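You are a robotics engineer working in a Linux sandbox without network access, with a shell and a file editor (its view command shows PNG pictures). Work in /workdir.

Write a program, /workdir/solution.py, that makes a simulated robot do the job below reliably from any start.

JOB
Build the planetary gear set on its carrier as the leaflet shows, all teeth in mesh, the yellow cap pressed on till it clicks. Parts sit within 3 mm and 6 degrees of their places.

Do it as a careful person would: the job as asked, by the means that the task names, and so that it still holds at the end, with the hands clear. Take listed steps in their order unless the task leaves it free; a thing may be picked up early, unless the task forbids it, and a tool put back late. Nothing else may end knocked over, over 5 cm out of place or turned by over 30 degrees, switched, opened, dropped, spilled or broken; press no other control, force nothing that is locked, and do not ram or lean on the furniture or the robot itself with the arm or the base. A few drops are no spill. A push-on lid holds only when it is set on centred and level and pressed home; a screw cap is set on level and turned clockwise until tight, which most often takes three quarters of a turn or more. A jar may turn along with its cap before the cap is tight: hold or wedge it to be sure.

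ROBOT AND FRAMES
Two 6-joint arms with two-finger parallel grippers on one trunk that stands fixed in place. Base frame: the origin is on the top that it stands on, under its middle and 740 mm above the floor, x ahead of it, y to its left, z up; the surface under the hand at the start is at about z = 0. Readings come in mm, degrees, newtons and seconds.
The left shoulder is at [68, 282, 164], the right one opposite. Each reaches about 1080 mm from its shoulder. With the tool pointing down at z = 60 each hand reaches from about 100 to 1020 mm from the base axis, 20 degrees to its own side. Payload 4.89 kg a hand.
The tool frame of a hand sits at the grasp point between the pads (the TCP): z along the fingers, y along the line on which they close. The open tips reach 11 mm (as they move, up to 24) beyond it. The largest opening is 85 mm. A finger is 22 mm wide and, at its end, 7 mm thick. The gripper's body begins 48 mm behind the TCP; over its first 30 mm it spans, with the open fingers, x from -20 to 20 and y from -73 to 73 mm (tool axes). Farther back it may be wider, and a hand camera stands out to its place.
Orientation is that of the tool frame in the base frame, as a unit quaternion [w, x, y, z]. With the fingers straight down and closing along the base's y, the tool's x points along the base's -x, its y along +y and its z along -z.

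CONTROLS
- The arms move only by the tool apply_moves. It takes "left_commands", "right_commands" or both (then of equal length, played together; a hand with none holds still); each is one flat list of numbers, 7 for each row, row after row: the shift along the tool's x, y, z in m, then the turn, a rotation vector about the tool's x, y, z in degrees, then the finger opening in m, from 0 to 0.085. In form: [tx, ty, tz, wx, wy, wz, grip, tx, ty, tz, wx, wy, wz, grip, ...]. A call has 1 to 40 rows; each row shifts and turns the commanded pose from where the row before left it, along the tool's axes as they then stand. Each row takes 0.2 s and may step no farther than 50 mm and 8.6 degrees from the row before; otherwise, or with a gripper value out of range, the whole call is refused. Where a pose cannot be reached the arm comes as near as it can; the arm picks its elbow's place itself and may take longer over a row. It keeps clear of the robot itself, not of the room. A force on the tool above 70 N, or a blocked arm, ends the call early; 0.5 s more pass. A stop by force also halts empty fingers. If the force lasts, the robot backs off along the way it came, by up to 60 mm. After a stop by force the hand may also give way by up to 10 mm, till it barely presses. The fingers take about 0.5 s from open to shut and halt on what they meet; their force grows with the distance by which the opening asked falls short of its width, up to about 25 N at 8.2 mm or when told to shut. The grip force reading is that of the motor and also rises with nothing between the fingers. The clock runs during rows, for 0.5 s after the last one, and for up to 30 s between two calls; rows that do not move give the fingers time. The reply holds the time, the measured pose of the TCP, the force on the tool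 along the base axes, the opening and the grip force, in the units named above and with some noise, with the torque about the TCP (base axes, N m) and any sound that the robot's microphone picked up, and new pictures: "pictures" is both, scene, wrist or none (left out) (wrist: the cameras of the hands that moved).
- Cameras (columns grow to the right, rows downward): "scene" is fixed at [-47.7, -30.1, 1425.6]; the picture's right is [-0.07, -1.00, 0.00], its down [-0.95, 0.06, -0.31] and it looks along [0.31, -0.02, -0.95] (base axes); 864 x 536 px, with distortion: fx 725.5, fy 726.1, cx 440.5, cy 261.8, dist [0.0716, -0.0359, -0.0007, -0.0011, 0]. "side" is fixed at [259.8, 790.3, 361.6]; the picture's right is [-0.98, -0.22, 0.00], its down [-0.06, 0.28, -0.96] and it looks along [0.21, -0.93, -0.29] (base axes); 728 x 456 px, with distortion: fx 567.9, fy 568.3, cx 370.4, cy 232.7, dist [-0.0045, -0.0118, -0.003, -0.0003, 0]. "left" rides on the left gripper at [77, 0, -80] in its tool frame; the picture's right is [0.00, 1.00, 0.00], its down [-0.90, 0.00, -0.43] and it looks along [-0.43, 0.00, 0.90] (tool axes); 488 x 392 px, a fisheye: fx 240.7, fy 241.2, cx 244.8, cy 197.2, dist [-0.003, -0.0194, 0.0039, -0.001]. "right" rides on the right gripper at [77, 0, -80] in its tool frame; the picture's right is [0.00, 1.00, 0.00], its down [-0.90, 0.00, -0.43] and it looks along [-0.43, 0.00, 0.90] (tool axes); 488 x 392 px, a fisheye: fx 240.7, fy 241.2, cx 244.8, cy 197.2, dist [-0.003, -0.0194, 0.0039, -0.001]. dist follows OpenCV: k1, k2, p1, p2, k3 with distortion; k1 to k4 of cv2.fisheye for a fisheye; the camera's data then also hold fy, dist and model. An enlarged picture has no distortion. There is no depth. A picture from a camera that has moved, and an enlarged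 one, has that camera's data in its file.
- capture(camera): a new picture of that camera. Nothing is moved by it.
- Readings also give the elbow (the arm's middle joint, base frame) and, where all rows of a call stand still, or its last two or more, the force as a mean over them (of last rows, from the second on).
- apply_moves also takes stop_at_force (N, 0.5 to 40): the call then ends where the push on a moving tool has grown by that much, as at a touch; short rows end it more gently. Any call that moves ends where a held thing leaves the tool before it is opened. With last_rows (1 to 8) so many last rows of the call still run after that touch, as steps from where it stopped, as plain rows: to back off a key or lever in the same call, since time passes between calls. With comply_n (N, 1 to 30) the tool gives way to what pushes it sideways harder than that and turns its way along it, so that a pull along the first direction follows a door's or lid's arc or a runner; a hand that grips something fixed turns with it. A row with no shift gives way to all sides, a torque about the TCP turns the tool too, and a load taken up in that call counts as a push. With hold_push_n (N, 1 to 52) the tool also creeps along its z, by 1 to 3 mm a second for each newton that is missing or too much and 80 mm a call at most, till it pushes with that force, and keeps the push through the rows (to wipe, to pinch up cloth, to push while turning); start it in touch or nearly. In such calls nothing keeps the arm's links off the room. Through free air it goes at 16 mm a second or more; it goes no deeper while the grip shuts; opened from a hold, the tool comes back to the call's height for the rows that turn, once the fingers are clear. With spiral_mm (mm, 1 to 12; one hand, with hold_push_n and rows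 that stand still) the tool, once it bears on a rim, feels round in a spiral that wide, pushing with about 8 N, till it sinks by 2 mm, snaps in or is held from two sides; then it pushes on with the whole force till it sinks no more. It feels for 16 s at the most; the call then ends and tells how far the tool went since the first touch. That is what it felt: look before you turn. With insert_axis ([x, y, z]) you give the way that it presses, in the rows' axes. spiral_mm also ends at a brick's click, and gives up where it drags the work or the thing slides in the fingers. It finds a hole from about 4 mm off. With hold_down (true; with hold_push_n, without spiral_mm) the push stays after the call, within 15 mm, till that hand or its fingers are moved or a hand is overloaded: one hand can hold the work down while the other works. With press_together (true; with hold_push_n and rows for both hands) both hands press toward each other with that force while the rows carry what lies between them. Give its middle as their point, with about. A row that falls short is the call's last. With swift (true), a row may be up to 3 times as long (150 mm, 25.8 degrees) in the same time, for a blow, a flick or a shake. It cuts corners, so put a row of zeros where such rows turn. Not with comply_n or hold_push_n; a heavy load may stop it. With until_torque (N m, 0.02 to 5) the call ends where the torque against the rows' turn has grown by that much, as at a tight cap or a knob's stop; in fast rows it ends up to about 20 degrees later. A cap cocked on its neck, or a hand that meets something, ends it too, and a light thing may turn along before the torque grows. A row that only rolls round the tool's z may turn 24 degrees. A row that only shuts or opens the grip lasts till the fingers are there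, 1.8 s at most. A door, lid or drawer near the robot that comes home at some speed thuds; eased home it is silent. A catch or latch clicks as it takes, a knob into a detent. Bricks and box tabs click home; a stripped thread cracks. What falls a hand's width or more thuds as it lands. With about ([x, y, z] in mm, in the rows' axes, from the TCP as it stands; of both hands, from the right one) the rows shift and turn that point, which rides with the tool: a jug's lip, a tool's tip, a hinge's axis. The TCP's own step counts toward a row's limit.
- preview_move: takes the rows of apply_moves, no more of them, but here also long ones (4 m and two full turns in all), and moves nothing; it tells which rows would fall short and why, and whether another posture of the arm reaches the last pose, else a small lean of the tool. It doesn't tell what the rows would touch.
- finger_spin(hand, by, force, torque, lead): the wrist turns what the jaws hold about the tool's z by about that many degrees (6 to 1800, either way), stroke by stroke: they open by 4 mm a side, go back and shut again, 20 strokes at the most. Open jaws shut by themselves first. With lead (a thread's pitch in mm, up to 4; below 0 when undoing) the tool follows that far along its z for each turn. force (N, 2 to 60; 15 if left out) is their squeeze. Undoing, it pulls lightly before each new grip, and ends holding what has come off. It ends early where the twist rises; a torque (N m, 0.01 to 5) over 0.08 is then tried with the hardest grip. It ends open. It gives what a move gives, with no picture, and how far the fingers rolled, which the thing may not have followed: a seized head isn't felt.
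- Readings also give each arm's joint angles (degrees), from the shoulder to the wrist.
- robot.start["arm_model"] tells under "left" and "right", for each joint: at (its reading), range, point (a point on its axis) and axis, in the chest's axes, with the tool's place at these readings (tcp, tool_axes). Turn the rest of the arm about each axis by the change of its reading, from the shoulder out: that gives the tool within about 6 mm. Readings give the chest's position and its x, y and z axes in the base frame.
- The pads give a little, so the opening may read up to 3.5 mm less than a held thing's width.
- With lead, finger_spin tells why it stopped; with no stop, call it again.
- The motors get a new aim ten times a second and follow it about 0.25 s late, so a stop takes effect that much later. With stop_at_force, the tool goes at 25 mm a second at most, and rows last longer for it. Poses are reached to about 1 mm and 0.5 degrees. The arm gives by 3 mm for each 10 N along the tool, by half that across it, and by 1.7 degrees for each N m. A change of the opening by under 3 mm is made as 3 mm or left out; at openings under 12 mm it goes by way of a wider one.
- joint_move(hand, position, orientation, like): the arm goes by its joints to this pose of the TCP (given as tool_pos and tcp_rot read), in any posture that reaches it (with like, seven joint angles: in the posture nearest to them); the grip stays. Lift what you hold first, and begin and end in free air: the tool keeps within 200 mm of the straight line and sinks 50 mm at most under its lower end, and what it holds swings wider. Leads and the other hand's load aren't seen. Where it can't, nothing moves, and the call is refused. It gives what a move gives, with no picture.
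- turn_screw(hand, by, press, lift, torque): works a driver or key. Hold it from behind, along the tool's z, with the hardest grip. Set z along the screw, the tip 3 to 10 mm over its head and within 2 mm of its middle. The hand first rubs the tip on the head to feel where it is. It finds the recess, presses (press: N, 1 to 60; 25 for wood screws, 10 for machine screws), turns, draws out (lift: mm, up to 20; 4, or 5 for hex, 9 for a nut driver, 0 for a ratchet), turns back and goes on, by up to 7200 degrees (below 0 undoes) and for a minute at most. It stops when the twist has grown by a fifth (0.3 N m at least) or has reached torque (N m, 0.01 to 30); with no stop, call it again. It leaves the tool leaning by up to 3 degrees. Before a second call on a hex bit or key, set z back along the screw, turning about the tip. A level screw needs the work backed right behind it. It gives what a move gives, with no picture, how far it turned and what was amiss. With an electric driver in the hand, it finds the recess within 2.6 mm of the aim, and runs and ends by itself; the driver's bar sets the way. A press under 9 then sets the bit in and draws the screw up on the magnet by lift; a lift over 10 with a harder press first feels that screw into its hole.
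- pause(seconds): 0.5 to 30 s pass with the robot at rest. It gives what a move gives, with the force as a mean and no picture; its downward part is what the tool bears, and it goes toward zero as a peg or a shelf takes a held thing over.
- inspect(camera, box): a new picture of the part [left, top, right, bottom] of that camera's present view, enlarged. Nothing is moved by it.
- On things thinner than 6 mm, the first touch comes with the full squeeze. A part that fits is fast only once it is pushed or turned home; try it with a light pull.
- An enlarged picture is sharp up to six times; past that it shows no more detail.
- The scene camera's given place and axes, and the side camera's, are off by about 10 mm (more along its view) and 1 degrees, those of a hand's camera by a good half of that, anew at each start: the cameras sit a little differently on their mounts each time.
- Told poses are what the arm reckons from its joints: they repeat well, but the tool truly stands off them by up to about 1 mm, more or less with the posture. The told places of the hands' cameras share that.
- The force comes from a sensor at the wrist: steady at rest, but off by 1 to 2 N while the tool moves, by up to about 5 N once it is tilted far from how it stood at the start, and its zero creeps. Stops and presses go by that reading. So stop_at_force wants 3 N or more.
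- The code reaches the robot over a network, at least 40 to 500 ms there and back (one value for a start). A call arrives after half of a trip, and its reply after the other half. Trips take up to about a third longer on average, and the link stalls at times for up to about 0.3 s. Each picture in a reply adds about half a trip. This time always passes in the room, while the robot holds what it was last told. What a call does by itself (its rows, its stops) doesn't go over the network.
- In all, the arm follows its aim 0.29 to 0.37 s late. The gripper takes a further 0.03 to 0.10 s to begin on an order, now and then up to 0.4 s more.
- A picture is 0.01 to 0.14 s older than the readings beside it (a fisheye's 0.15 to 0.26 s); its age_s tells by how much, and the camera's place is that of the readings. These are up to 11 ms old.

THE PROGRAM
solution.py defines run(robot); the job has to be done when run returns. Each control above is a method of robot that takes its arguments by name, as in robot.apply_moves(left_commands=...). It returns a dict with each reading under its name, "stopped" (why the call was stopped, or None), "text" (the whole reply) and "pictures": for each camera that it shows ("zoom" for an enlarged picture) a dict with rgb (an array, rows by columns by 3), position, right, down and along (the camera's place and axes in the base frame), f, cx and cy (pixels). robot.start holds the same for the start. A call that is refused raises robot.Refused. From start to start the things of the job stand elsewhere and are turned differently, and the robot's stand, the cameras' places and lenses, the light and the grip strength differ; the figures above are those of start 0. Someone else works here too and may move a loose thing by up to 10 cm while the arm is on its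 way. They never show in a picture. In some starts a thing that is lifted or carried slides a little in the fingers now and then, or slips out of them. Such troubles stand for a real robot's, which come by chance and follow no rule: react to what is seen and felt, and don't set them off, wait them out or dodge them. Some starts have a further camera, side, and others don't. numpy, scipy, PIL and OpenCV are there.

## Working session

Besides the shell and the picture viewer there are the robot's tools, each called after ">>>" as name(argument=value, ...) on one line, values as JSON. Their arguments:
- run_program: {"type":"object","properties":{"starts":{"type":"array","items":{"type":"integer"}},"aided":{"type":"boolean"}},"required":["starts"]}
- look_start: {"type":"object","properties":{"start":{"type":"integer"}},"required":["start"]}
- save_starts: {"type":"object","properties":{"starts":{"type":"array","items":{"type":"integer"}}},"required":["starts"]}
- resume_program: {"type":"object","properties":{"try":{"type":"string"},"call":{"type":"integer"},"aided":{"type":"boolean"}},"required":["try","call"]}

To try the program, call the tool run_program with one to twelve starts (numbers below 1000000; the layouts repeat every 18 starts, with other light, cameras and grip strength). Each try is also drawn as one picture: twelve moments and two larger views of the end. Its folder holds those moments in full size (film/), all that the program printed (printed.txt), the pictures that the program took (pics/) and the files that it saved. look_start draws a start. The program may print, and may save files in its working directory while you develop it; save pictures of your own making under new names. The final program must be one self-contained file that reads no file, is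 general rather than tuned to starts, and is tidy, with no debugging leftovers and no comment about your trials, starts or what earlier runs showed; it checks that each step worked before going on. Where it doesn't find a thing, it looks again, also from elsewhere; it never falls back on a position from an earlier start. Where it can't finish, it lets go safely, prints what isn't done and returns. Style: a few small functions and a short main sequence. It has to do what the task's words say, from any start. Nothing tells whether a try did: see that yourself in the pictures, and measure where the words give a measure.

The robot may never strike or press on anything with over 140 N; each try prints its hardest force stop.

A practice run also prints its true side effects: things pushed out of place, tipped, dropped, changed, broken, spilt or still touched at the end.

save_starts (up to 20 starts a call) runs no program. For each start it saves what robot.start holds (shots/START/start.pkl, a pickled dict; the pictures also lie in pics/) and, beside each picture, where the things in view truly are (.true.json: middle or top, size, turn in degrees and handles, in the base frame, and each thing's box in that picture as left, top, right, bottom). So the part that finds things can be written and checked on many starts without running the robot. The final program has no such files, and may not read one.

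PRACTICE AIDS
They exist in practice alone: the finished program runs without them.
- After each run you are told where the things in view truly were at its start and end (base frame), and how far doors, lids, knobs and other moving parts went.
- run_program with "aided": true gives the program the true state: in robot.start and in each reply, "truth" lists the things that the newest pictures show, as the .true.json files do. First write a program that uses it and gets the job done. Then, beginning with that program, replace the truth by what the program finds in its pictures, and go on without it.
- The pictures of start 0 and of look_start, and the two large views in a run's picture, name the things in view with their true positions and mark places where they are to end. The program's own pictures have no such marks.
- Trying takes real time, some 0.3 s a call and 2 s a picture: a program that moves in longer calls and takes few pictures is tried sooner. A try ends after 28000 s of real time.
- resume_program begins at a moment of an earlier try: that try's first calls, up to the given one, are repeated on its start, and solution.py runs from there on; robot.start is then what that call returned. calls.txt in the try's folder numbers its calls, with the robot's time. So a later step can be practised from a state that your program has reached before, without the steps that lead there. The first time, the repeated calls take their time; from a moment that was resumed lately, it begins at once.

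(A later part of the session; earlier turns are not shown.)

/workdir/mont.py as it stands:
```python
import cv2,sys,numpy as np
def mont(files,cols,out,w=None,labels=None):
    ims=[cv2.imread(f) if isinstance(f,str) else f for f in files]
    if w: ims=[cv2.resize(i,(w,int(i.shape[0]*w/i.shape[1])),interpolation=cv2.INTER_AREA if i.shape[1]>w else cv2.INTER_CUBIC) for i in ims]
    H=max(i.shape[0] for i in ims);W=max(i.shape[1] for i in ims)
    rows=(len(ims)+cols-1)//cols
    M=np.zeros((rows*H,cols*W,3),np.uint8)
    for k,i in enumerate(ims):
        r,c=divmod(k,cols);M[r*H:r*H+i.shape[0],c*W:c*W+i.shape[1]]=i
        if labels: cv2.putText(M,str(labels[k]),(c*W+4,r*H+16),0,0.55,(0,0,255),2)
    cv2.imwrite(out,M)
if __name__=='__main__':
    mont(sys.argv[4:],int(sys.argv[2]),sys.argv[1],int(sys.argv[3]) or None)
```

```bash
cd /workdir && cat src/f_cell*
```

```text
# ---------------------------------------------------------------- keeping track of the work place

COUNTS = {shape: sum(step[0] is shape for step in STEPS) for shape, _, _ in STEPS}
FLAT, FREE = (5, 5, 1, 1, 1, 10), (5, 5, 4, 4, 4, 10)
SURE, LIKELY = 0.5, 0.3


class Cell:
    """Both arms, and all that is known about the things in front of them."""

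    def __init__(self, robot):
        self.arms = [Arm(robot, side) for side in ('left', 'right')]
        self.fixtures, self.loose, self.fitted = {}, [], {}
        self.bumps = [np.zeros((1, 3))]

    def things(self, but=None):
        return [t for t in (*self.fixtures.values(), *self.loose, *self.fitted.values()) if t is not but]

    def obstacles(self, but=None):
        return np.vstack(self.bumps + [thing.skin for thing in self.things(but)])

    def levels(self, place, but=None):
        """The heights at which something could rest at a place."""
        tops = {0}
        for thing in self.things(but):
            skin = thing.skin
            near = skin[norm(skin[:, :2] - place[:2], axis=1) < 8, 2]
            if len(near) and thing not in self.loose and thing.shape not in (PIN, BUSH, LEAFLET):
                tops.add(12 if thing.shape is BOARD else round(near.max()))
        return sorted(tops)[-3:] if max(tops) != 12 else [12]

    def go(self, arm, goal, part=None, hold=None):
        """Moves one hand to a pose, with the other out of its way; a held part rides at its hold."""
        for other in self.arms:
            if other is not arm and norm(other.aim - other.rest) > 10:
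                other.travel(other.rest, self.obstacles())
        arm.travel(goal, self.obstacles(part), None if part is None else carry(hold, part.shape.skin))

    def look(self, arm, place, radius, but=None):
        return arm.look(place, radius, [t for t in self.things(but) if norm(t.middle - place) < 90 and t.shape.drums])

    def overlook(self, place, distance, radius, arms=None):
        """A picture of the surroundings of a place from high above, by whichever hand gets there."""
        for lean in (0, 15, 30, 45):
            for arm in sorted(arms or self.arms, key=lambda arm: norm(arm.base - place[:2])):
                pose = arm.viewpoint(arm.facing(place, 0) @ turn(Y, lean), place, distance, aside=0.15 * distance)
                if arm.can_take(pose) and Gripper(pose, 85).room(self.obstacles(), ahead=15) > 10:
                    arm.grip = 85.0
                    try:
                        self.go(arm, pose)
                    except Trouble:
                        continue
                    return arm, self.look(arm, place, radius) if radius < 120 else arm.look(place, radius)
        raise Trouble(f'no hand can look at {place[:2].round()}')

    def sweep(self, spread=0):
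        """Pictures of the whole bench, each with the arm that took it."""
        places = [(470 + spread, 440 + spread), (460 + spread, 130 - spread), (150 - spread, 110 + spread), (180, 380 + spread)]
        return [self.overlook(np.array([x, np.copysign(y, arm.base[1]), 0.0]), 420, 200, [arm])
                for arm in self.arms for x, y in places]

    def is_free(self, shape, pose, spread=0.0):
        """Whether a part at this pose would be on the bench, and not in the leaflet or in another part."""
        middle = carry(pose, shape.middle)
        x, y, _ = carry(inv(self.fixtures[LEAFLET].pose), middle)
        others = [t for t in self.loose if (t.shape is RING) == (shape is RING)]
        others += [t for t in self.fitted.values() if (t.shape.hue, t.shape.period) == (shape.hue, shape.period)]
        return not (x > 0 and abs(y) < 240 or middle[0] < -60 or abs(middle[1]) > 680
                    or carry(pose, shape.skin)[:, 2].min() < -4
                    or shape is RING and norm(middle[:2] - self.fixtures[CARRIER].pose[:2, 3]) < 15 and middle[2] < 30
                    or any(norm((t.middle - middle)[:2]) < 9 + spread * max(t.shape.size, shape.size) for t in others))

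    def missing(self, shape):
        return COUNTS[shape] - sum(thing.shape is shape for thing in self.things())

    def candidates(self, views, shapes, upright_only=False):
        """(score, shape, pose) of all that resembles a missing part of these kinds, the surest first."""
        found = [sighting for view in views for shape in shapes if self.missing(shape)
                 for sighting in sightings(view, shape, [r for r in shape.rests if not (r[0] and upright_only)], self.levels)]
        return sorted(found, key=lambda sighting: -sighting[0])

    def adopt(self, candidates, least):
        for score, shape, pose in candidates:
            if score > least and self.missing(shape) and self.is_free(shape, pose, 0.35):
                log('adopt', shape.name, '%.2f' % score, desc(pose))  #dev
                self.loose.append(Thing(shape, pose))

    def free_spot(self, near):
        """A place on the bare bench, with room all round it, that is easy to reach."""
        obstacles = self.obstacles()[::3, :2]
        spots = grid((230, -330, 0), 300 * X, 660 * Y, 20)
        room = np.array([norm(obstacles - spot[:2], axis=1).min() for spot in spots])
        reach = np.min([norm(spots[:, :2] - arm.base, axis=1) for arm in self.arms], axis=0)
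        return spots[np.argmax(np.minimum(room, 100) - 0.1 * norm(spots - near, axis=1) - np.maximum(0, 330 - reach))]


def calibrate(cell, arm):
    """Finds how the hand's camera sits on its mount, and where the carrier is for this arm, from six sides."""
    carrier, views, seen = cell.fixtures[CARRIER].pose, [], []
    middle = carry(carrier, CARRIER.middle)
    for heading, lean, roll, distance in ((0, 0, 0, 240), (-80, 10, 0, 215), (-40, -10, 15, 215),
                                          (0, 22, 0, 205), (40, 0, -15, 215), (80, -10, 0, 240)):
        cell.go(arm, arm.viewpoint(arm.facing(middle, heading) @ turn(X, roll) @ turn(Y, lean), middle, distance, 55))
        view = arm.look(middle, 105)
        score, pose = best(refind([view], CARRIER, shift(z=z) @ carrier, 25, (9, 9, 9, 3, 3, 3)) for z in (-6, 0, 6))
        log('cal %.2f' % score, desc(pose))  #dev
        if score > 0.22:
            views.append(view)
            seen.append(view.outline(CARRIER, pose)[:2])
            carrier = shift(*pose[:2, 3]) @ turn(Z, bearing_of(pose[:3, 0])) if len(views) == 1 else carrier
    if len(views) < 4:
        raise Trouble(f'the {arm.side} camera does not show the carrier well')

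    def unpack(values):
        return shift(*values[:3]) @ turn(values[3:6]), nudge(carrier, np.r_[values[6:9], 0, 0, values[9]])

    def errors(values):
        mount, pose = unpack(values)
        pairs = [(View(None, view.pose @ mount, view.f, view.centre), *marks) for view, marks in zip(views, seen)]
        return np.r_[np.vstack([view.project(carry(pose, points)) - pixels for view, points, pixels in pairs]).ravel(), 3 * pose[2, 3]]

    solution = least_squares(errors, np.zeros(10), loss='soft_l1')
    arm.mount, arm.carrier = unpack(solution.x)
    log('cal rms %.2f' % solution.fun.std())  #dev
    cell.fixtures[CARRIER].pose = arm.carrier
    log('mount', arm.mount[:3, 3], spin_of(arm.mount), desc(arm.carrier))  #dev


def find_fixtures(cell, views):
    for shape in (CARRIER, BOARD, LEAFLET):
        score, _, pose = best(found for view in views for found in sightings(view, shape, shape.rests, lambda place: [0]))
        log('fixture', shape.name, '%.2f' % score, desc(pose))  #dev
        if score > (0.27 if shape is CARRIER else 0.42) and shape not in cell.fixtures:
            cell.fixtures[shape] = Thing(shape, pose)


def survey(cell):
    """Finds the carrier, the board and the leaflet, calibrates both cameras and finds the parts."""
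    pictures = []
    for spread in (0, 70, -50):
        if len(cell.fixtures) < 3:
            pictures += cell.sweep(spread)
            find_fixtures(cell, [view for _, view in pictures])
    if len(cell.fixtures) < 3:
        raise Trouble('did not find the carrier, the board with the pins and the leaflet')
    for arm in cell.arms[::-1]:
        calibrate(cell, arm)
    for arm, view in pictures:
        view.pose = view.pose @ arm.mount
    views = [view for _, view in pictures]
    for shape in (BOARD, LEAFLET):
        thing = cell.fixtures[shape]
        thing.pose = best(refind([view], shape, thing.pose, 20, (9, 9, 0.1, 0.1, 0.1, 2)) for view in views)[1]
        log('fixture', shape.name, desc(thing.pose))  #dev
    cell.loose = [Thing(PIN, cell.fixtures[BOARD].pose @ shift(x, y, 3)) for x, y in PIN_HOLES]
    cell.adopt(cell.candidates(views, COUNTS, upright_only=True), 0.4)
    cell.adopt(cell.candidates(views, COUNTS), 0.33)
    for v in views: shot('sweep', v, [(t.shape, t.pose) for t in cell.things()])  #dev


def study(cell, shape, place):
    """Finds out from two sides how a part lies near a place; gives None if there is none."""
    radius = shape.size + 40
    arm, first = cell.overlook(place, max(200, 2.6 * radius), radius)
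    for aside in (70 * Y, -70 * Y, 70 * X, -70 * X):
        pose = arm.aim @ shift(*aside)
        if arm.can_take(pose) and Gripper(pose, 85).room(cell.obstacles(), ahead=10) > 8 and arm.reaches(pose):
            break
    cell.go(arm, pose)
    views = [first, cell.look(arm, place, radius)]
    score, pose = best([(0, None)] + [f for f in any_way(views, shape, place, cell.levels(place)) if cell.is_free(shape, f[1])])
    log('study', shape.name, place, '%.2f' % score, desc(pose) if score else ''); [shot('study', v, [(shape, pose)] if score else []) for v in views]  #dev
    return Thing(shape, pose, least=0.6 * score) if score > LIKELY else None


def search(cell, shape, near):
    """Looks for a part of this kind round a place, then all over the bench, then from elsewhere."""
    looks = [lambda: [cell.overlook(near * (1, 1, 0), 300, 150)]] * (near is not None)
    for look in looks + [cell.sweep, lambda: cell.sweep(70)]:
        views = [view for _, view in look()]
        for v in views: shot('search', v)  #dev
        hints = [(score, carry(pose, shape.middle)) for score, _, pose in cell.candidates(views, [shape])
                 if score > 0.12 and cell.is_free(shape, pose)]
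        log('hints', [('%.2f' % s, p.round()) for s, p in hints[:5]])  #dev
        hints += [(LIKELY, np.r_[near[:2], cell.levels(near)[-1] + 12])] if look in looks else []
        for _ in range(4):
            if hints:
                _, place = best(hints)
                hints = [hint for hint in hints if norm((hint[1] - place)[:2]) > 20]
                if part := study(cell, shape, place):
                    return cell.loose.append(part)
    raise Trouble(f'found no {shape.name}')
```

```bash
cd /workdir && cat src/g_task*; cat dev/head.py
```

```text
# ---------------------------------------------------------------- handling one part

class Load:
    """A part in a hand: the width at which the fingers have it, and its pose in the tool's frame."""

    def __init__(self, arm, part, hold):
        self.arm, self.part, self.width, self.hold = arm, part, arm.opening, hold

    @property
    def pose(self):
        return self.arm.pose @ self.hold

    def check(self):
        self.part.pose = self.pose
        if self.arm.opening < self.width - 4:
            raise Trouble(f'the {self.part.shape.name} slipped out of the fingers')

    def move(self, *poses, **options):
        """Takes the part through these poses; tells whether it got there without being stopped."""
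        arrived = self.arm.move(*[pose @ inv(self.hold) for pose in poses], **options)
        self.check()
        return arrived

    def measure(self):
        """Looks at the part in the fingers, and takes note if it has slid or turned there."""
        shape, tool = self.part.shape, self.arm.pose
        view = self.arm.look(carry(self.pose, shape.middle), max(45, shape.size + 15))
        local = [View(view.rgb, inv(tool) @ view.pose, view.f, view.centre, [Gripper(np.eye(4), self.arm.opening)])]
        freedom = (0.4, 0.3, 2, 8 if shape is RING else 1, 3, 3)
        score, hold = fit(local, shape, self.hold, freedom, NARROW)
        if score < SURE or shape is RING:
            pad, down = shift(z=tip_length(self.width) - 5), -tool[2, :3] * (1, 0, 1)
            swings = [turn(X, a) for a in (-12, -8, -4, 0, 4, 8, 12)] if shape is RING else [turn(Y, a) for a in (0, -8, 8, -20, 20)]
            tries = [fit(local, shape, shift(*drop * down) @ pad @ swing @ inv(pad) @ self.hold, freedom, WIDE)
                     for drop in (0, -3, 3, 6, 9, 12) for swing in swings]
            score, hold = best([(score + 0.06, hold)] + [(s - 0.002 * norm(spin_of(h @ inv(self.hold))), h) for s, h in tries])
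        moved, turned = carry(hold, shape.middle) - carry(self.hold, shape.middle), spin_of(hold @ inv(self.hold))
        log('held %.2f' % score, 'moved', moved, 'turned', turned); shot('held', view, [(shape, tool @ hold)])  #dev
        if score > 0.25 and (shape is RING or norm(turned) > 4):
            self.hold = hold
        elif score > 0.25 and norm(moved) > 1:
            self.hold = shift(*moved) @ self.hold

    def let_go(self):
        self.check()
        self.arm.set_grip(self.width + 2 * GAP)
        self.arm.move(self.arm.aim @ shift(z=-15), step=8, still=0)
        self.arm.move(self.arm.aim @ shift(z=-50), still=2)


def spun(pose, period):
    """The pose at all those turns about its axis that come to the same."""
    return np.array([pose @ turn(Z, angle) for angle in np.arange(0, 360, period or 15)])


def seat_of(cell, arm, index):
    """The poses that the part of a step may take on the carrier; a gear's are those in which it meshes."""
    shape, place, _ = STEPS[index]
    seat, phases = arm.carrier @ place, []
    for other in cell.fitted.values():
        if shape is PLANET and other.shape is RING:
            way = bearing_of(seat[:2, 3] - arm.carrier[:2, 3])
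            phases.append(way + 3 * (bearing_of(other.pose[:3, 0]) + RING.period / 2 - way))
        elif shape is SUN and other.shape is PLANET:
            way = bearing_of(other.pose[:2, 3] - seat[:2, 3])
            phases.append(2 * way - bearing_of(other.pose[:3, 0]) - PLANET.period / 2)
    if phases:
        log('phases', wrap(np.array(phases), 22.5))  #dev
        seat = shift(*seat[:3, 3]) @ turn(Z, np.degrees(np.angle(np.exp(16j * np.radians(phases)).mean())) / 16)
    return spun(seat, shape.period)


def first_grasp(cell, arms, part, targets):
    """The best grasp that its arm can reach, or None."""
    refused = []
    for arm, width, tool, pose in grasps(arms, part, targets, cell.obstacles(part)):
        if len(refused) > 25:
            break
        if not any(other is arm and norm(spin_of(inv(tool) @ turned)) < 5 for other, turned in refused):
            if arm.reaches(tool @ shift(z=-70), tool):
                part.pose = pose
                return arm, width, tool
            refused.append((arm, tool))


def parkings(cell, part):
    """Sets of poses on the bare bench for a part: upright, on its side, or else turned as it is."""
    spot, shape = cell.free_spot(part.middle), part.shape
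    postures = [turn(Y, tilt) for tilt, _ in shape.rests if 0 < tilt < 180]
    for rolls, posture in [(1, np.eye(4))] + [(36, posture) for posture in postures] + [(1, part.pose)]:
        rest = shift(*-carry(posture, shape.middle)[:2], -carry(posture, shape.skin)[:, 2].min()) @ posture
        yield np.array([shift(*spot) @ turn(Z, yaw) @ rest @ turn(Z, 10 * roll)
                        for yaw in range(0, 360, 15 if rolls == 1 else 30) for roll in range(rolls)])


def plan(cell, part, index):
    """How to take a part, and the poses on the bench to put it to first if it can't go straight to its seat."""
    for targets in itertools.chain([None], parkings(cell, part)):
        if grasp := first_grasp(cell, cell.arms, part, seat_of(cell, cell.arms[0], index) if targets is None else targets):
            return grasp, targets
    raise Trouble(f'found no way to take the {part.shape.name}')


class Lost(Trouble):
    def __init__(self, cell, part):
        super().__init__(f'the {part.shape.name} is not where it was')
        cell.loose.remove(part)
        self.place = part.middle


def approach(cell, part, index):
    """Brings a hand before a part and measures that on the way; gives the grasp, and the poses to park it in, if any."""
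    shape, radius = part.shape, max(48, part.shape.size + 20)
    (arm, width, tool), targets = plan(cell, part, index)
    log('PLAN', shape.name, desc(part.pose), '|', arm.side, desc(tool @ DOWN), 'staged' * (targets is not None))  #dev
    views, arm.grip = [], 85.0
    for distance, aside in ((165 + 1.2 * shape.size, 15), (None, 0)):
        pose = arm.viewpoint(tool, part.middle, distance, aside) if distance else tool @ shift(z=-65)
        if distance and not (arm.can_take(pose) and Gripper(pose, 85).room(cell.obstacles(), ahead=10) > 8):
            pose = tool @ shift(z=-130)
        cell.go(arm, pose)
        views.insert(0, cell.look(arm, part.middle, radius, part))
        score, pose = refind(views, shape, part.pose, 15, FREE if len(views) > 1 or shape is RING else FLAT)
        log('seen %.2f' % score, desc(pose)); shot(shape.name, views[0], [(shape, pose)])  #dev
        if score < part.least:
            raise Lost(cell, part)
        part.pose = upright(pose) if tilt_of(pose) < 1.5 else pose
        grasp = first_grasp(cell, [arm], part, seat_of(cell, arm, index) if targets is None else targets)
        if not grasp:
            raise Trouble(f'the {arm.side} hand cannot take the {shape.name} after all')
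        _, width, tool = grasp
    return grasp, targets


def take(cell, part, arm, width, tool):
    """Closes the fingers on a part."""
    arm.grip = min(85.0, width + 2 * GAP)
    if norm(spin_of(inv(tool) @ arm.aim)) > 4:
        cell.go(arm, tool @ shift(z=-65))
    clear = carry(inv(tool), part.skin)[:, 2].min() - tip_length(width) - 12
    arm.move(tool @ shift(z=max(clear, -60)), still=3)
    arm.settle()
    arm.move(tool, step=5, stop_at_force=6)
    if carry(inv(tool), arm.pose[:3, 3])[2] < -2:
        cell.bumps.append(carry(arm.pose, grid((-9, -1, 0), 18 * X, 2 * Y, 4) * (1, arm.grip / 2 + 4, 0) + tip_length(width) * Z))
    else:
        hold = inv(arm.pose) @ part.pose
        arm.set_grip(0)
        if -4 < arm.opening - width < 3:
            offset = carry(hold, part.shape.middle)[1] + part.shape.grips[0][3]
            return Load(arm, part, shift(y=-offset) @ hold)
        arm.set_grip(width + 2 * GAP)
    arm.move(arm.aim @ shift(z=-65), step=15)
    raise Trouble(f'the fingers did not get hold of the {part.shape.name}')


def bring(cell, load, targets, above):
    """Carries a part to this high over the best of its targets, measures it in the fingers, and gives that target."""
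    arm, part = load.arm, load.part
    for _ in range(3):
        options = releases(arm, load.hold, load.width, targets, cell.obstacles(part))
        tool = next((tool for _, tool in itertools.islice(options, 12) if arm.reaches(shift(z=above) @ tool, tool)), None)
        if tool is None:
            raise Trouble(f'found no way to set the {part.shape.name} down')
        target, before = tool @ load.hold, load.hold
        try:
            cell.go(arm, shift(z=above) @ tool, part, load.hold)
        finally:
            load.check()
        load.measure()
        if norm(spin_of(inv(before) @ load.hold)) < 8:
            break
    return target


def work_in(load, seat):
    """Lowers a part into its seat by feel, easing it to and fro where it catches; gives how high it still is."""
    def height():
        return load.pose[2, 3] - seat[2, 3]

    for radius, twist in ((0, 0), (0.7, 5), (1.4, 9), (2.2, 12)):
        if radius:
            centre = shift(z=height()) @ seat
            angles = np.linspace(0, 4 * np.pi, 25)[1:]
            ring = [shift(radius * np.cos(a), radius * np.sin(a)) @ centre @ turn(Z, twist * np.sin(1.5 * a)) for a in angles]
            load.move(*ring, centre, still=0, hold_push_n=5, insert_axis=list(-load.arm.pose[2, :3]))
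            load.arm.aim = load.arm.pose
        if height() > 1.5:
            load.move(shift(z=-2) @ seat, step=3, stop_at_force=7)
        if height() > 1.5:
            load.measure()
        log('  height %.1f' % height(), (inv(seat) @ load.pose)[:2, 3])  #dev
        if height() < 1.5:
            break
    return height()


def insert(cell, load, index):
    """Takes a held part to its seat on the carrier and lets go of it there."""
    shape, _, entry = STEPS[index]
    for _ in range(3):
        seat = bring(cell, load, seat_of(cell, load.arm, index), entry + 20)
        tops = [carry(t.pose, Z * t.shape.height) - seat[:3, 3] for t in cell.fitted.values() if t.shape in (PIN, SUN)]
        aside = next((np.clip(top[:2], -2, 2) for top in tops if norm(top[:2]) < 5), (0, 0))
        load.move(*[shift(*aside, z) @ seat for z in (entry + 6, entry - 5)], step=5, still=0, stop_at_force=7)
        if work_in(load, seat) < entry - 4:
            return load.let_go()
        load.move(shift(z=entry + 20) @ seat, step=8)
    raise Trouble(f'the {shape.name} does not go into its place')


def set_down(cell, load, *choices):
    """Puts a held part down on the bench, in the first set of poses that can be reached."""
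    for targets in choices:
        if next(releases(load.arm, load.hold, load.width, targets, cell.obstacles(load.part)), None):
            break
    target = bring(cell, load, targets, 25)
    load.move(shift(z=-4) @ target, step=3, stop_at_force=4)
    load.let_go()
    load.part.pose = target


def inspect_seat(cell, arm, index):
    """Looks from two sides for the part of a step on the axis of its seat; gives its pose there, or None."""
    shape, place, entry = STEPS[index]
    seat, middle = Thing(shape, arm.carrier @ place), carry(arm.carrier, 50 * Z)
    screens, views, arm.grip = [cell.fixtures[CARRIER], *cell.fitted.values()], [], 85.0
    heading = np.clip(arm.heading(arm.aim), -60, 60)
    for centre, radius, swing in ((seat.middle, max(50, shape.size + 15), 0), (middle, 78, -np.copysign(75, heading))):
        cell.go(arm, arm.viewpoint(arm.facing(centre, heading + swing), np.r_[centre[:2], 60], 190, 70))
        views.append(arm.look(centre, radius, screens))
    score, pose = refind(views, shape, seat.pose, 4, FREE)
    if score < SURE:
        score, pose = best(refind(views, shape, shift(z=z) @ seat.pose, 5, FREE) for z in np.arange(0, entry + 4, 3))
    log('SEAT', shape.name, '%.2f' % score, desc(inv(seat.pose) @ pose)); [shot('seat', v, [(shape, pose)]) for v in views]  #dev
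    for thing in cell.fitted.values():
        if thing.shape in (PIN, RING, PLANET) and shape in (PIN, BUSH, RING, PLANET):
            views[1].screens = [t for t in screens if t is not thing] + [Thing(shape, pose)]
            s, p = refind(views[1:], thing.shape, thing.pose, 3, (2, 2, 0.2, 0.3, 0.3, 10))
            log('     also', thing.shape.name, '%.2f' % s, desc(inv(arm.carrier) @ p))  #dev
            thing.pose = p if s > 0.4 else thing.pose
    return pose if score > LIKELY else None


def offset(cell, index, pose):
    """How far a part is from its seat: aside, above, and tilted."""
    error = inv(cell.fixtures[CARRIER].pose @ STEPS[index][1]) @ pose
    return norm(error[:2, 3]), error[2, 3], tilt_of(error)


def check_in(cell, part):
    """Counts a part as fitted if it is in a seat for its kind."""
    for index, (shape, _, _) in enumerate(STEPS):
        aside, above, tilt = offset(cell, index, part.pose)
        if shape is part.shape and index not in cell.fitted and aside < 3.5 and above < (9 if shape is CAP else 2.5) and tilt < 5:
            cell.loose.remove(part)
            cell.fitted[index] = part


def attempt(cell, part, index):
    """One try at a step: takes a part and puts it into its seat, or onto the bench to be taken anew."""
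    (arm, width, tool), targets = approach(cell, part, index)
    aside, above, tilt = offset(cell, index, part.pose)
    load = take(cell, part, arm, width, tool)
    try:
        if aside < 3 and tilt < 6 and above < STEPS[index][2] - 4:
            work_in(load, shift(z=-above) @ upright(load.pose))
            load.let_go()
        else:
            load.move(shift(z=20) @ load.pose, step=8, still=0)
            if targets is not None:
                return set_down(cell, load, targets, *parkings(cell, part))
            insert(cell, load, index)
    except Trouble as trouble:
        log('TROUBLE', trouble)  #dev
        if arm.opening > load.width - 4:
            return set_down(cell, load, *parkings(cell, part))
        arm.move(shift(z=40) @ arm.aim, step=15)
    pose = inspect_seat(cell, arm, index) if offset(cell, index, part.pose)[0] < 25 else None
    if pose is None:
        raise Lost(cell, part)
    part.pose, part.least = pose, LIKELY
    check_in(cell, part)


def install(cell, index):
    """Tries till the part of a step is seen to sit in its place."""
    shape, near = STEPS[index][0], None
    for _ in range(12):
        if index in cell.fitted:
            return
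        try:
            parts = [thing for thing in cell.loose if thing.shape is shape]
            if near is not None or not parts:
                place, near = near, None
                search(cell, shape, place)
                check_in(cell, cell.loose[-1])
            else:
                attempt(cell, min(parts, key=lambda part: offset(cell, index, part.pose)[0]), index)
        except Lost as lost:
            log('LOST', lost, lost.place)  #dev
            near = lost.place
        except Trouble as trouble:
            log('TROUBLE', trouble)  #dev
    if index not in cell.fitted:
        raise Trouble(f'could not fit the {shape.name}')


def press_cap(cell):
    """Presses on the cap with the shut fingers, till it has clicked and is down."""
    top = carry(cell.fitted[len(STEPS) - 1].pose, CAP.height * Z)
    arm = min(cell.arms, key=lambda arm: norm(arm.pose[:3, 3] - top))
    home = arm.facing(np.r_[top[:2], STEPS[-1][1][2, 3] + CAP.height + tip_length(0)], 0)
    arm.grip = 0.0
    cell.go(arm, shift(z=25) @ home)
    for force in (25, 40):
        arm.move(shift(z=-15) @ home, step=3, stop_at_force=force)
        above, clicked = arm.pose[2, 3] - home[2, 3], any(hand.clicked for hand in cell.arms)
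        log('PRESS', force, '%.1f' % above, clicked)  #dev
        arm.move(shift(z=25) @ home)
        if clicked and abs(above) < 2.5:
            return
    raise Trouble('the cap is not down' if abs(above) > 2.5 else 'the cap is down, but no click was heard')


def run(robot):
    robot = resumed(robot)  #dev
    cell = Cell(robot)
    try:
        first = restore(cell)  #dev
        if first is None:  #dev
            survey(cell)
        for index in range(first or 0, len(STEPS)):
            dump(cell, index)  #dev
            install(cell, index)
        dump(cell, len(STEPS))  #dev
        press_cap(cell)
        print('The gear set is built.')
    except Trouble as trouble:
        print('Not done:', trouble)
    for arm in cell.arms:
        arm.travel(arm.rest, cell.obstacles())
import builtins, pickle, time
np.set_printoptions(precision=2, suppress=True, linewidth=220)
def log(*a):
    with open('log.txt', 'a') as f: builtins.print(*a, file=f)
def odd(r):
    return [l for l in r['text'].split('\n') if not l.startswith(('left_', 'right_', 'time', 'chest', 'stopped', 'head')) and 'allow' not in l] or ''
def desc(p): return '%s tilt %.1f yaw %.1f' % (p[:3, 3], tilt_of(p), bearing_of(upright(p)[:3, 0]))
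SHOT, TRUTH = [0], []
def shot(name, v, items=(), keep=True):
    SHOT[0] += 1; name = 'p%03d_%s' % (SHOT[0], name.replace(' ', '_'))
    im = v.rgb[:, :, ::-1].copy()
    if keep:
        pickle.dump(dict(jpg=cv2.imencode('.jpg', im, [cv2.IMWRITE_JPEG_QUALITY, 97])[1], pose=v.pose, f=v.f, centre=v.centre, screens=[(x.shape.name, x.pose) if isinstance(x, Thing) else ('hand', vars(x)) for x in v.screens], items=[(s.name, p) for s, p in items], truth=list(TRUTH)), open(name + '.pkl', 'wb'))
    for sh, pose in items:
        for u in v.outline(sh, pose, True)[1]:
            if np.abs(u).max() < 5000: cv2.circle(im, tuple(np.round(u * 16).astype(int)), 12, (255, 0, 255), -1, cv2.LINE_AA, 4)
    cv2.imwrite(name + '.jpg', im); log('   shot', name, [(t['name'], t['centre'], t['tilt']) for t in TRUTH if t['tilt'] > 5] or '')
def resumed(robot):
    if 'arm_model' not in robot.start:
        robot.start['arm_model'] = {'left': {'point': [[60, 420, 0]]}, 'right': {'point': [[60, -420, 0]]}}
    if 'left' not in robot.start['pictures']:
        T = []
        for c in ('left', 'right', 'scene'):
            r = robot.capture(camera=c); robot.start['pictures'][c] = r['pictures'][c]; T += r.get('truth', [])
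        robot.start['truth'] = T
    return Counted(robot)
class Counted:
    def __init__(s, robot): s.r, s.start, s.Refused, s.n = robot, robot.start, robot.Refused, 0
    def __getattr__(s, k):
        def call(**kw):
            s.n += 1
            r = getattr(s.r, k)(**kw)
            if r.get('truth'): TRUTH[:] = r['truth']
            return r
        return call
STATE = None
def dump(cell, index):
    T = lambda t: (t.shape.name, t.pose.tolist())
    n = cell.arms[0].robot.n
    log('STEP', index, 'call', n, 'time', max(a.reply['time_s'] for a in cell.arms), 'cpu %.0f' % time.process_time())
    st = dict(index=index, call=n, arms=[{k: np.array(getattr(a, k)).tolist() for k in ('mount', 'carrier', 'aim', 'grip')} for a in cell.arms], fixtures=[T(t) for t in cell.fixtures.values()], loose=[T(t) for t in cell.loose], fitted={k: T(t) for k, t in cell.fitted.items()})
    open('state_%02d.txt' % index, 'w').write('STATE = ' + repr(st) + '\n')
def restore(cell):
    if not STATE: return None
    K = {s.name: s for s in globals().values() if isinstance(s, Shape)}
    T = lambda n, p: Thing(K[n], np.array(p))
    for a, d in zip(cell.arms, STATE['arms']):
        for k, v in d.items(): setattr(a, k, np.array(v) if k != 'grip' else v)
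    cell.fixtures = {K[n]: T(n, p) for n, p in STATE['fixtures']}
    cell.loose = [T(*t) for t in STATE['loose']]
    cell.fitted = {k: T(*t) for k, t in STATE['fitted'].items()}
    cell.arms[0].robot.n += STATE['call']
    return STATE['index']
```

```bash
cd /workdir && cat dev/o.py dev/o3.py dev/o4.py dev/t3.py dev/ed.py dev/rep.sh; ls runs; ls shots
```

```text
import glob, pickle, sys, re, os, time
exec(''.join(open(f).read() for f in sorted(glob.glob('/workdir/src/[a-z]_*.py'))))
exec(open('/workdir/dev/head.py').read())
def log(*a): print(*a)
KIND = {s.name: s for s in list(globals().values()) if isinstance(s, Shape)}
def shot(*a, **k): pass
def rd(f):
    d = pickle.load(open(f, 'rb')); sc = []
    for n, p in d['screens']:
        if n == 'hand':
            g = Gripper.__new__(Gripper); vars(g).update(p); sc.append(g)
        else: sc.append(Thing(KIND[n], p))
    v = View(cv2.imdecode(d['jpg'], 1)[:, :, ::-1].copy(), d['pose'], d['f'], d['centre'], sc)
    return v, [(KIND[n], p) for n, p in d['items']]
def state(run, i):
    g = {}; exec(open(f'{run}/state_{i:02d}.txt').read(), g); return g['STATE']
def draw(v, items):
    im = v.rgb[:, :, ::-1].copy()
    for sh, pose in items:
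        for u in v.outline(sh, pose, True)[1]:
            if np.abs(u).max() < 5000: cv2.circle(im, tuple(np.round(u * 16).astype(int)), 12, (255, 0, 255), -1, cv2.LINE_AA, 4)
    return im
sys.path.insert(0, '/workdir')
from mont import mont
exec(open('/workdir/dev/o.py').read())
class FakeCell(Cell):
    def __init__(s): s.arms=[]; s.fixtures={}; s.loose=[]; s.fitted={}; s.bumps=[np.zeros((1,3))]
def cell_of(run,i):
    c=FakeCell(); st=state(run,i); T=lambda n,p: Thing(KIND[n],np.array(p))
    c.fixtures={KIND[n]:T(n,p) for n,p in st['fixtures']}; c.loose=[T(*t) for t in st['loose']]; c.fitted={k:T(*t) for k,t in st['fitted'].items()}
    return c
if __name__=='__main__':
  for run,sh,true,pat,i in [('runs/015_start4',SUN,(552,296),'sweep',0),('runs/015_start4',SUN,(552,296),'search',13),('runs/015_start13',SUN,(262,439),'search',13),('runs/015_start2',BUSH,(333,408),'sweep',0)]:
    c=cell_of(run,i); c.loose=[t for t in c.loose if not (t.shape is sh and tilt_of(t.pose)>50)]
    fs=sorted(glob.glob(f'{run}/p*_{pat}.pkl')); fs=fs[1:9] if pat=='search' else fs
    t=time.time(); H=[(s,p) for s,_,p in c.candidates([rd(f)[0] for f in fs],[sh]) if c.is_free(sh,p)]
    print(run,sh.name,len(H),'%.1fs'%(time.time()-t))
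    for k,(s,p) in enumerate(H):
        ok=norm(carry(p,sh.middle)[:2]-true)<25
        if k<6 or ok: print('  ',k,'%.2f'%s,carry(p,sh.middle).round(),'%.0f'%tilt_of(p),'TRUE'*ok.item())
exec(open('/workdir/dev/o3.py').read().split("if __name__")[0])
def covered(flat, things):
    mask = np.zeros(flat.rgb.shape[:2], np.uint8)
    for thing in things:
        pixels = flat.project(carry(thing.pose, thing.shape.edges[:, :3]) if thing.shape is BOARD else thing.skin)
        mask[tuple(pixels[flat.shows(pixels)].astype(int).T[::-1])] = 1
    return cv2.dilate(mask, cv2.getStructuringElement(cv2.MORPH_ELLIPSE, (15, 15))) > 0
def prep(view):
    corners = view.ground(np.array([(0, 0), (0, 1), (1, 0), (1, 1)]) * view.rgb.shape[1::-1], 0)
    flat = view.overhead((corners.min(axis=0) + corners.max(axis=0)) / 2, min(np.ptp(corners, axis=0).max() / 2, 330), 1)
    flat.dev=norm(flat.tone - cv2.medianBlur(flat.tone.clip(0,255).astype(np.uint8), 81),axis=2)
    return flat
G=lambda a,s: cv2.GaussianBlur(a.astype(np.float32),(0,0),s)
def patches(flat,known):
    free=~covered(flat,known)&(flat.rgb.max(2)>0)
    odd=np.clip(flat.dev/20-0.4,0,1)*free
    flow=flat.flow*free[...,None]
    cue=np.sqrt(G(odd,8)*np.maximum(G(norm(flow,axis=2),8)-0.6*norm(G(flow,8),axis=2),0))*(1-2.5*G(odd,60))
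    pk=(cue==cv2.dilate(cue,np.ones((35,35))))&(cue>0.06)
    return [(cue[y,x],flat.ground(np.array([x,y]),12)) for y,x in np.argwhere(pk)]
for run,i,pat,extra in [('runs/015_start4',13,'search',(552,296)),('runs/015_start13',13,'search',(262,439)),('runs/015_start2',0,'sweep',(333,408)),('runs/015_start9',0,'sweep',None)]:
    c=cell_of(run,i); c.loose=[t for t in c.loose if tilt_of(t.pose)<50]
    fs=sorted(glob.glob(f'{run}/p*_{pat}.pkl')); fs=fs[1:9] if pat=='search' else fs
    F=[prep(rd(f)[0]) for f in fs]
    cases=[(None,extra)]*(extra is not None)+[(t,t.middle[:2]) for t in c.loose if t.shape not in (PIN,RING,PLATE)][:5]
    for t,true in cases:
        H=sorted([h for f in F for h in patches(f,c.things(t))],key=lambda h:-h[0])
        H=[h for h in H if c.is_free(BUSH,shift(*h[1][:2])) or norm(h[1][:2]-true)<25]
        H=[h for h in H if min(norm(h[1][:2]-b) for b in ((60,420),(60,-420)))>130 and norm(h[1][:2])>90]
        U=[]
        for h in H:
            if all(norm(h[1]-u[1])>25 for u in U): U.append(h)
        r=[k for k,h in enumerate(U) if norm(h[1][:2]-true)<25]
        print(run[-7:],t and t.shape.name,'rank',r[:1],'%.2f'%U[r[0]][0] if r else '', U[r[0]][1][:2]-true if r else '', ' '.join('%.2f(%d,%d)'%(s,*p[:2]) for s,p in U[:9]) if t is None else '')
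exec(open('/workdir/dev/t.py').read())
import collections;ALL=len(sys.argv)>3
S=collections.defaultdict(lambda:([],[]));out=[]
for f in sorted(glob.glob('/workdir/runs/00[89]_start*/survey.pkl'))[int(sys.argv[1]):int(sys.argv[2])]:
    d=load(f);T=d['truth'];pins=sorted([t['centre'] for t in T if t['name']=='planet pin'],key=lambda c:c[1])
    car=np.array([pins[0][0]-43,pins[0][1]-184]);t0=time.time();V=[mk(z) for z in d['HZ']];msg=''
    lev=lambda p:[12 if abs(p[0]-car[0]+19)<102 and abs(p[1]-car[1]-265)<113 else 0]
    for sh in (CARRIER,BOARD,LEAFLET):
        c=sorted([x for v in V for x in sightings(v,sh,sh.rests,lambda p:[0])],key=lambda x:-x[0]);b=c[0]
        o=[x[0] for x in c if norm(x[2][:2,3]-b[2][:2,3])>40][0]
        msg+=' | %s %.2f/%.2f %s %.0f'%(sh.name,b[0],o,(b[2][:2,3]-car).round(),bearing_of(b[2][:3,0]))
    t1=time.time()
    for sh in (RING,PLATE,PLANET,SUN,BUSH,BEARING,CAP):
        c=sorted([x+(k,) for k,v in enumerate(V) for x in sightings(v,sh,[r for r in sh.rests if ALL or r[0]==0],lev)],key=lambda x:-x[0])
        c=[(x[0],carry(x[2],sh.middle),x[3]) for x in c]
        tr=[t for t in T if KIND[t['name']] is sh] if sh is not CAP else [dict(centre=c[0][1],tilt=0)]
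        for t in tr:
            m=[x for x in c if norm(x[1][:2]-t['centre'][:2])<20]
            S[sh.name][0].append((round(m[0][0],2) if m else 0,f[-14:-11],np.round(t['centre'][:2]).tolist(),t['tilt']))
        for x in c:
            if min([norm(x[1][:2]-t['centre'][:2]) for t in T+tr])>35: S[sh.name][1].append((round(x[0],2),f[-14:-11],x[2],x[1][:2].round().tolist()))
    print(f[-14:-11],'%.1f %.1f'%(t1-t0,time.time()-t1),msg,flush=True)
for k,(a,b) in sorted(S.items()):
    print(k,'median',np.median([x[0] for x in a]),'\n   worst true',sorted(a)[:5],'\n   best false',sorted(b)[::-1][:5])
def sub(f,a,b):
    f='/workdir/src/'+f; s=open(f).read(); assert s.count(a)==1,(f,a,s.count(a)); open(f,'w').write(s.replace(a,b))
def cut(f,a,b,new):
    f='/workdir/src/'+f; s=open(f).read(); i=s.index(a); j=s.index(b,i) if b else len(s); open(f,'w').write(s[:i]+new+s[j:])
#!/bin/bash
# short report of runs
for d in "$@"; do echo "== $d $(tail -1 $d/printed.txt | cut -c1-100)"; grep -n 'STEP\|LOST\|TROUBLE\|^study\|^hints\|PRESS\|staged\|left the tool\|rms\|^held .* \(-\?[3-9]\|1[0-9]\)\.[0-9]* *\] turned' $d/log.txt | sed 's/  */ /g' | awk '/STEP/{st=$2; next} {print "  s" st, $0}' | sed 's/miss.*open/open/;s/array//g' | cut -c1-170 | head -${N:-24}; done
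002_start0
003_start0
004_start0
006_start0
007_start7
008_start108
008_start109
008_start110
009_start111
009_start112
009_start113
009_start114
009_start115
009_start117
009_start119
009_start121
009_start123
009_start124
010_start0
011_start0
012_start0
013_start0
013_start19
014_start13
014_start19
014_start5
014_start6
015_start0
015_start13
015_start19
015_start2
015_start4
015_start9
0
1
10
1002
1004
11
12
13
14
15
16
17
18
2
20
22
27
3
33
4
5
500002
500004
6
7
8
9
```

View /workdir/start0/pics/000_scene.png

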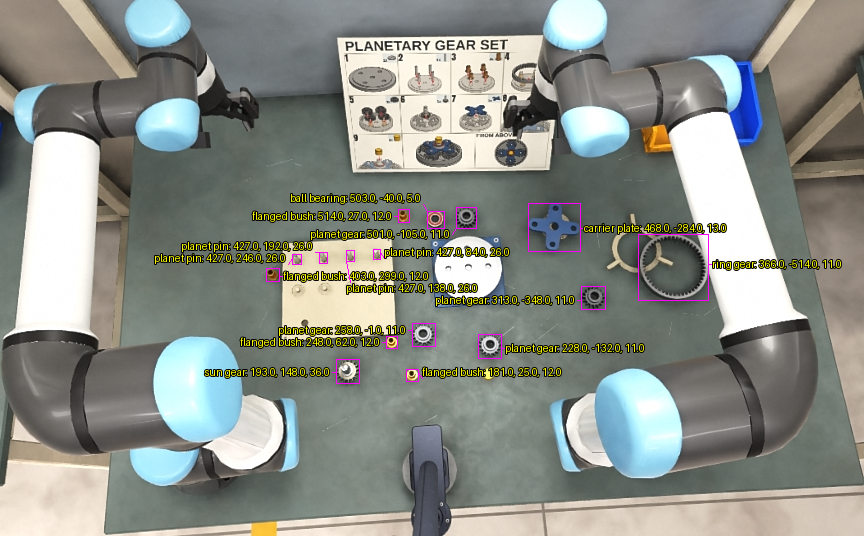

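View /workdir/start0/pics/000_side.png

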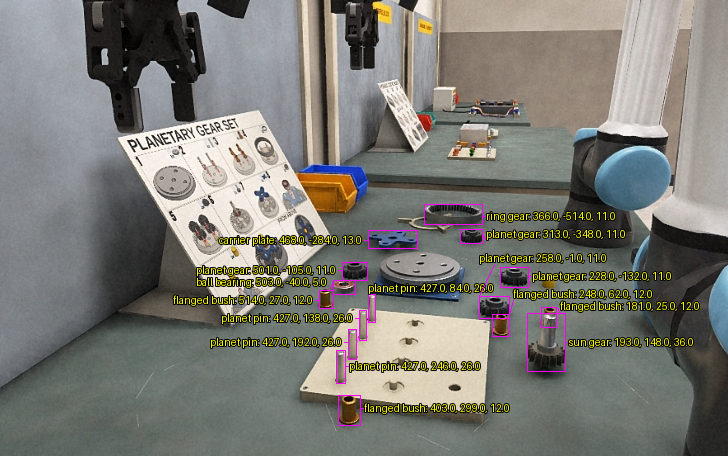

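```bash
cd /workdir && ls shots/2 shots/2/pics; python3 mont.py v/a.png 3 620 $(for i in 0 1 2 3 4 5 6 7 8; do ls shots/$i/pics/*scene.png; done); python3 mont.py v/b.png 3 620 $(for i in 9 10 11 12 13 14 15 16 17; do ls shots/$i/pics/*scene.png; done)
```

```text
shots/2:
pics
start.pkl

shots/2/pics:
000_left.json
000_left.png
000_left.true.json
000_right.json
000_right.png
000_right.true.json
000_scene.json
000_scene.png
000_scene.true.json
000_side.json
000_side.png
000_side.true.json
```

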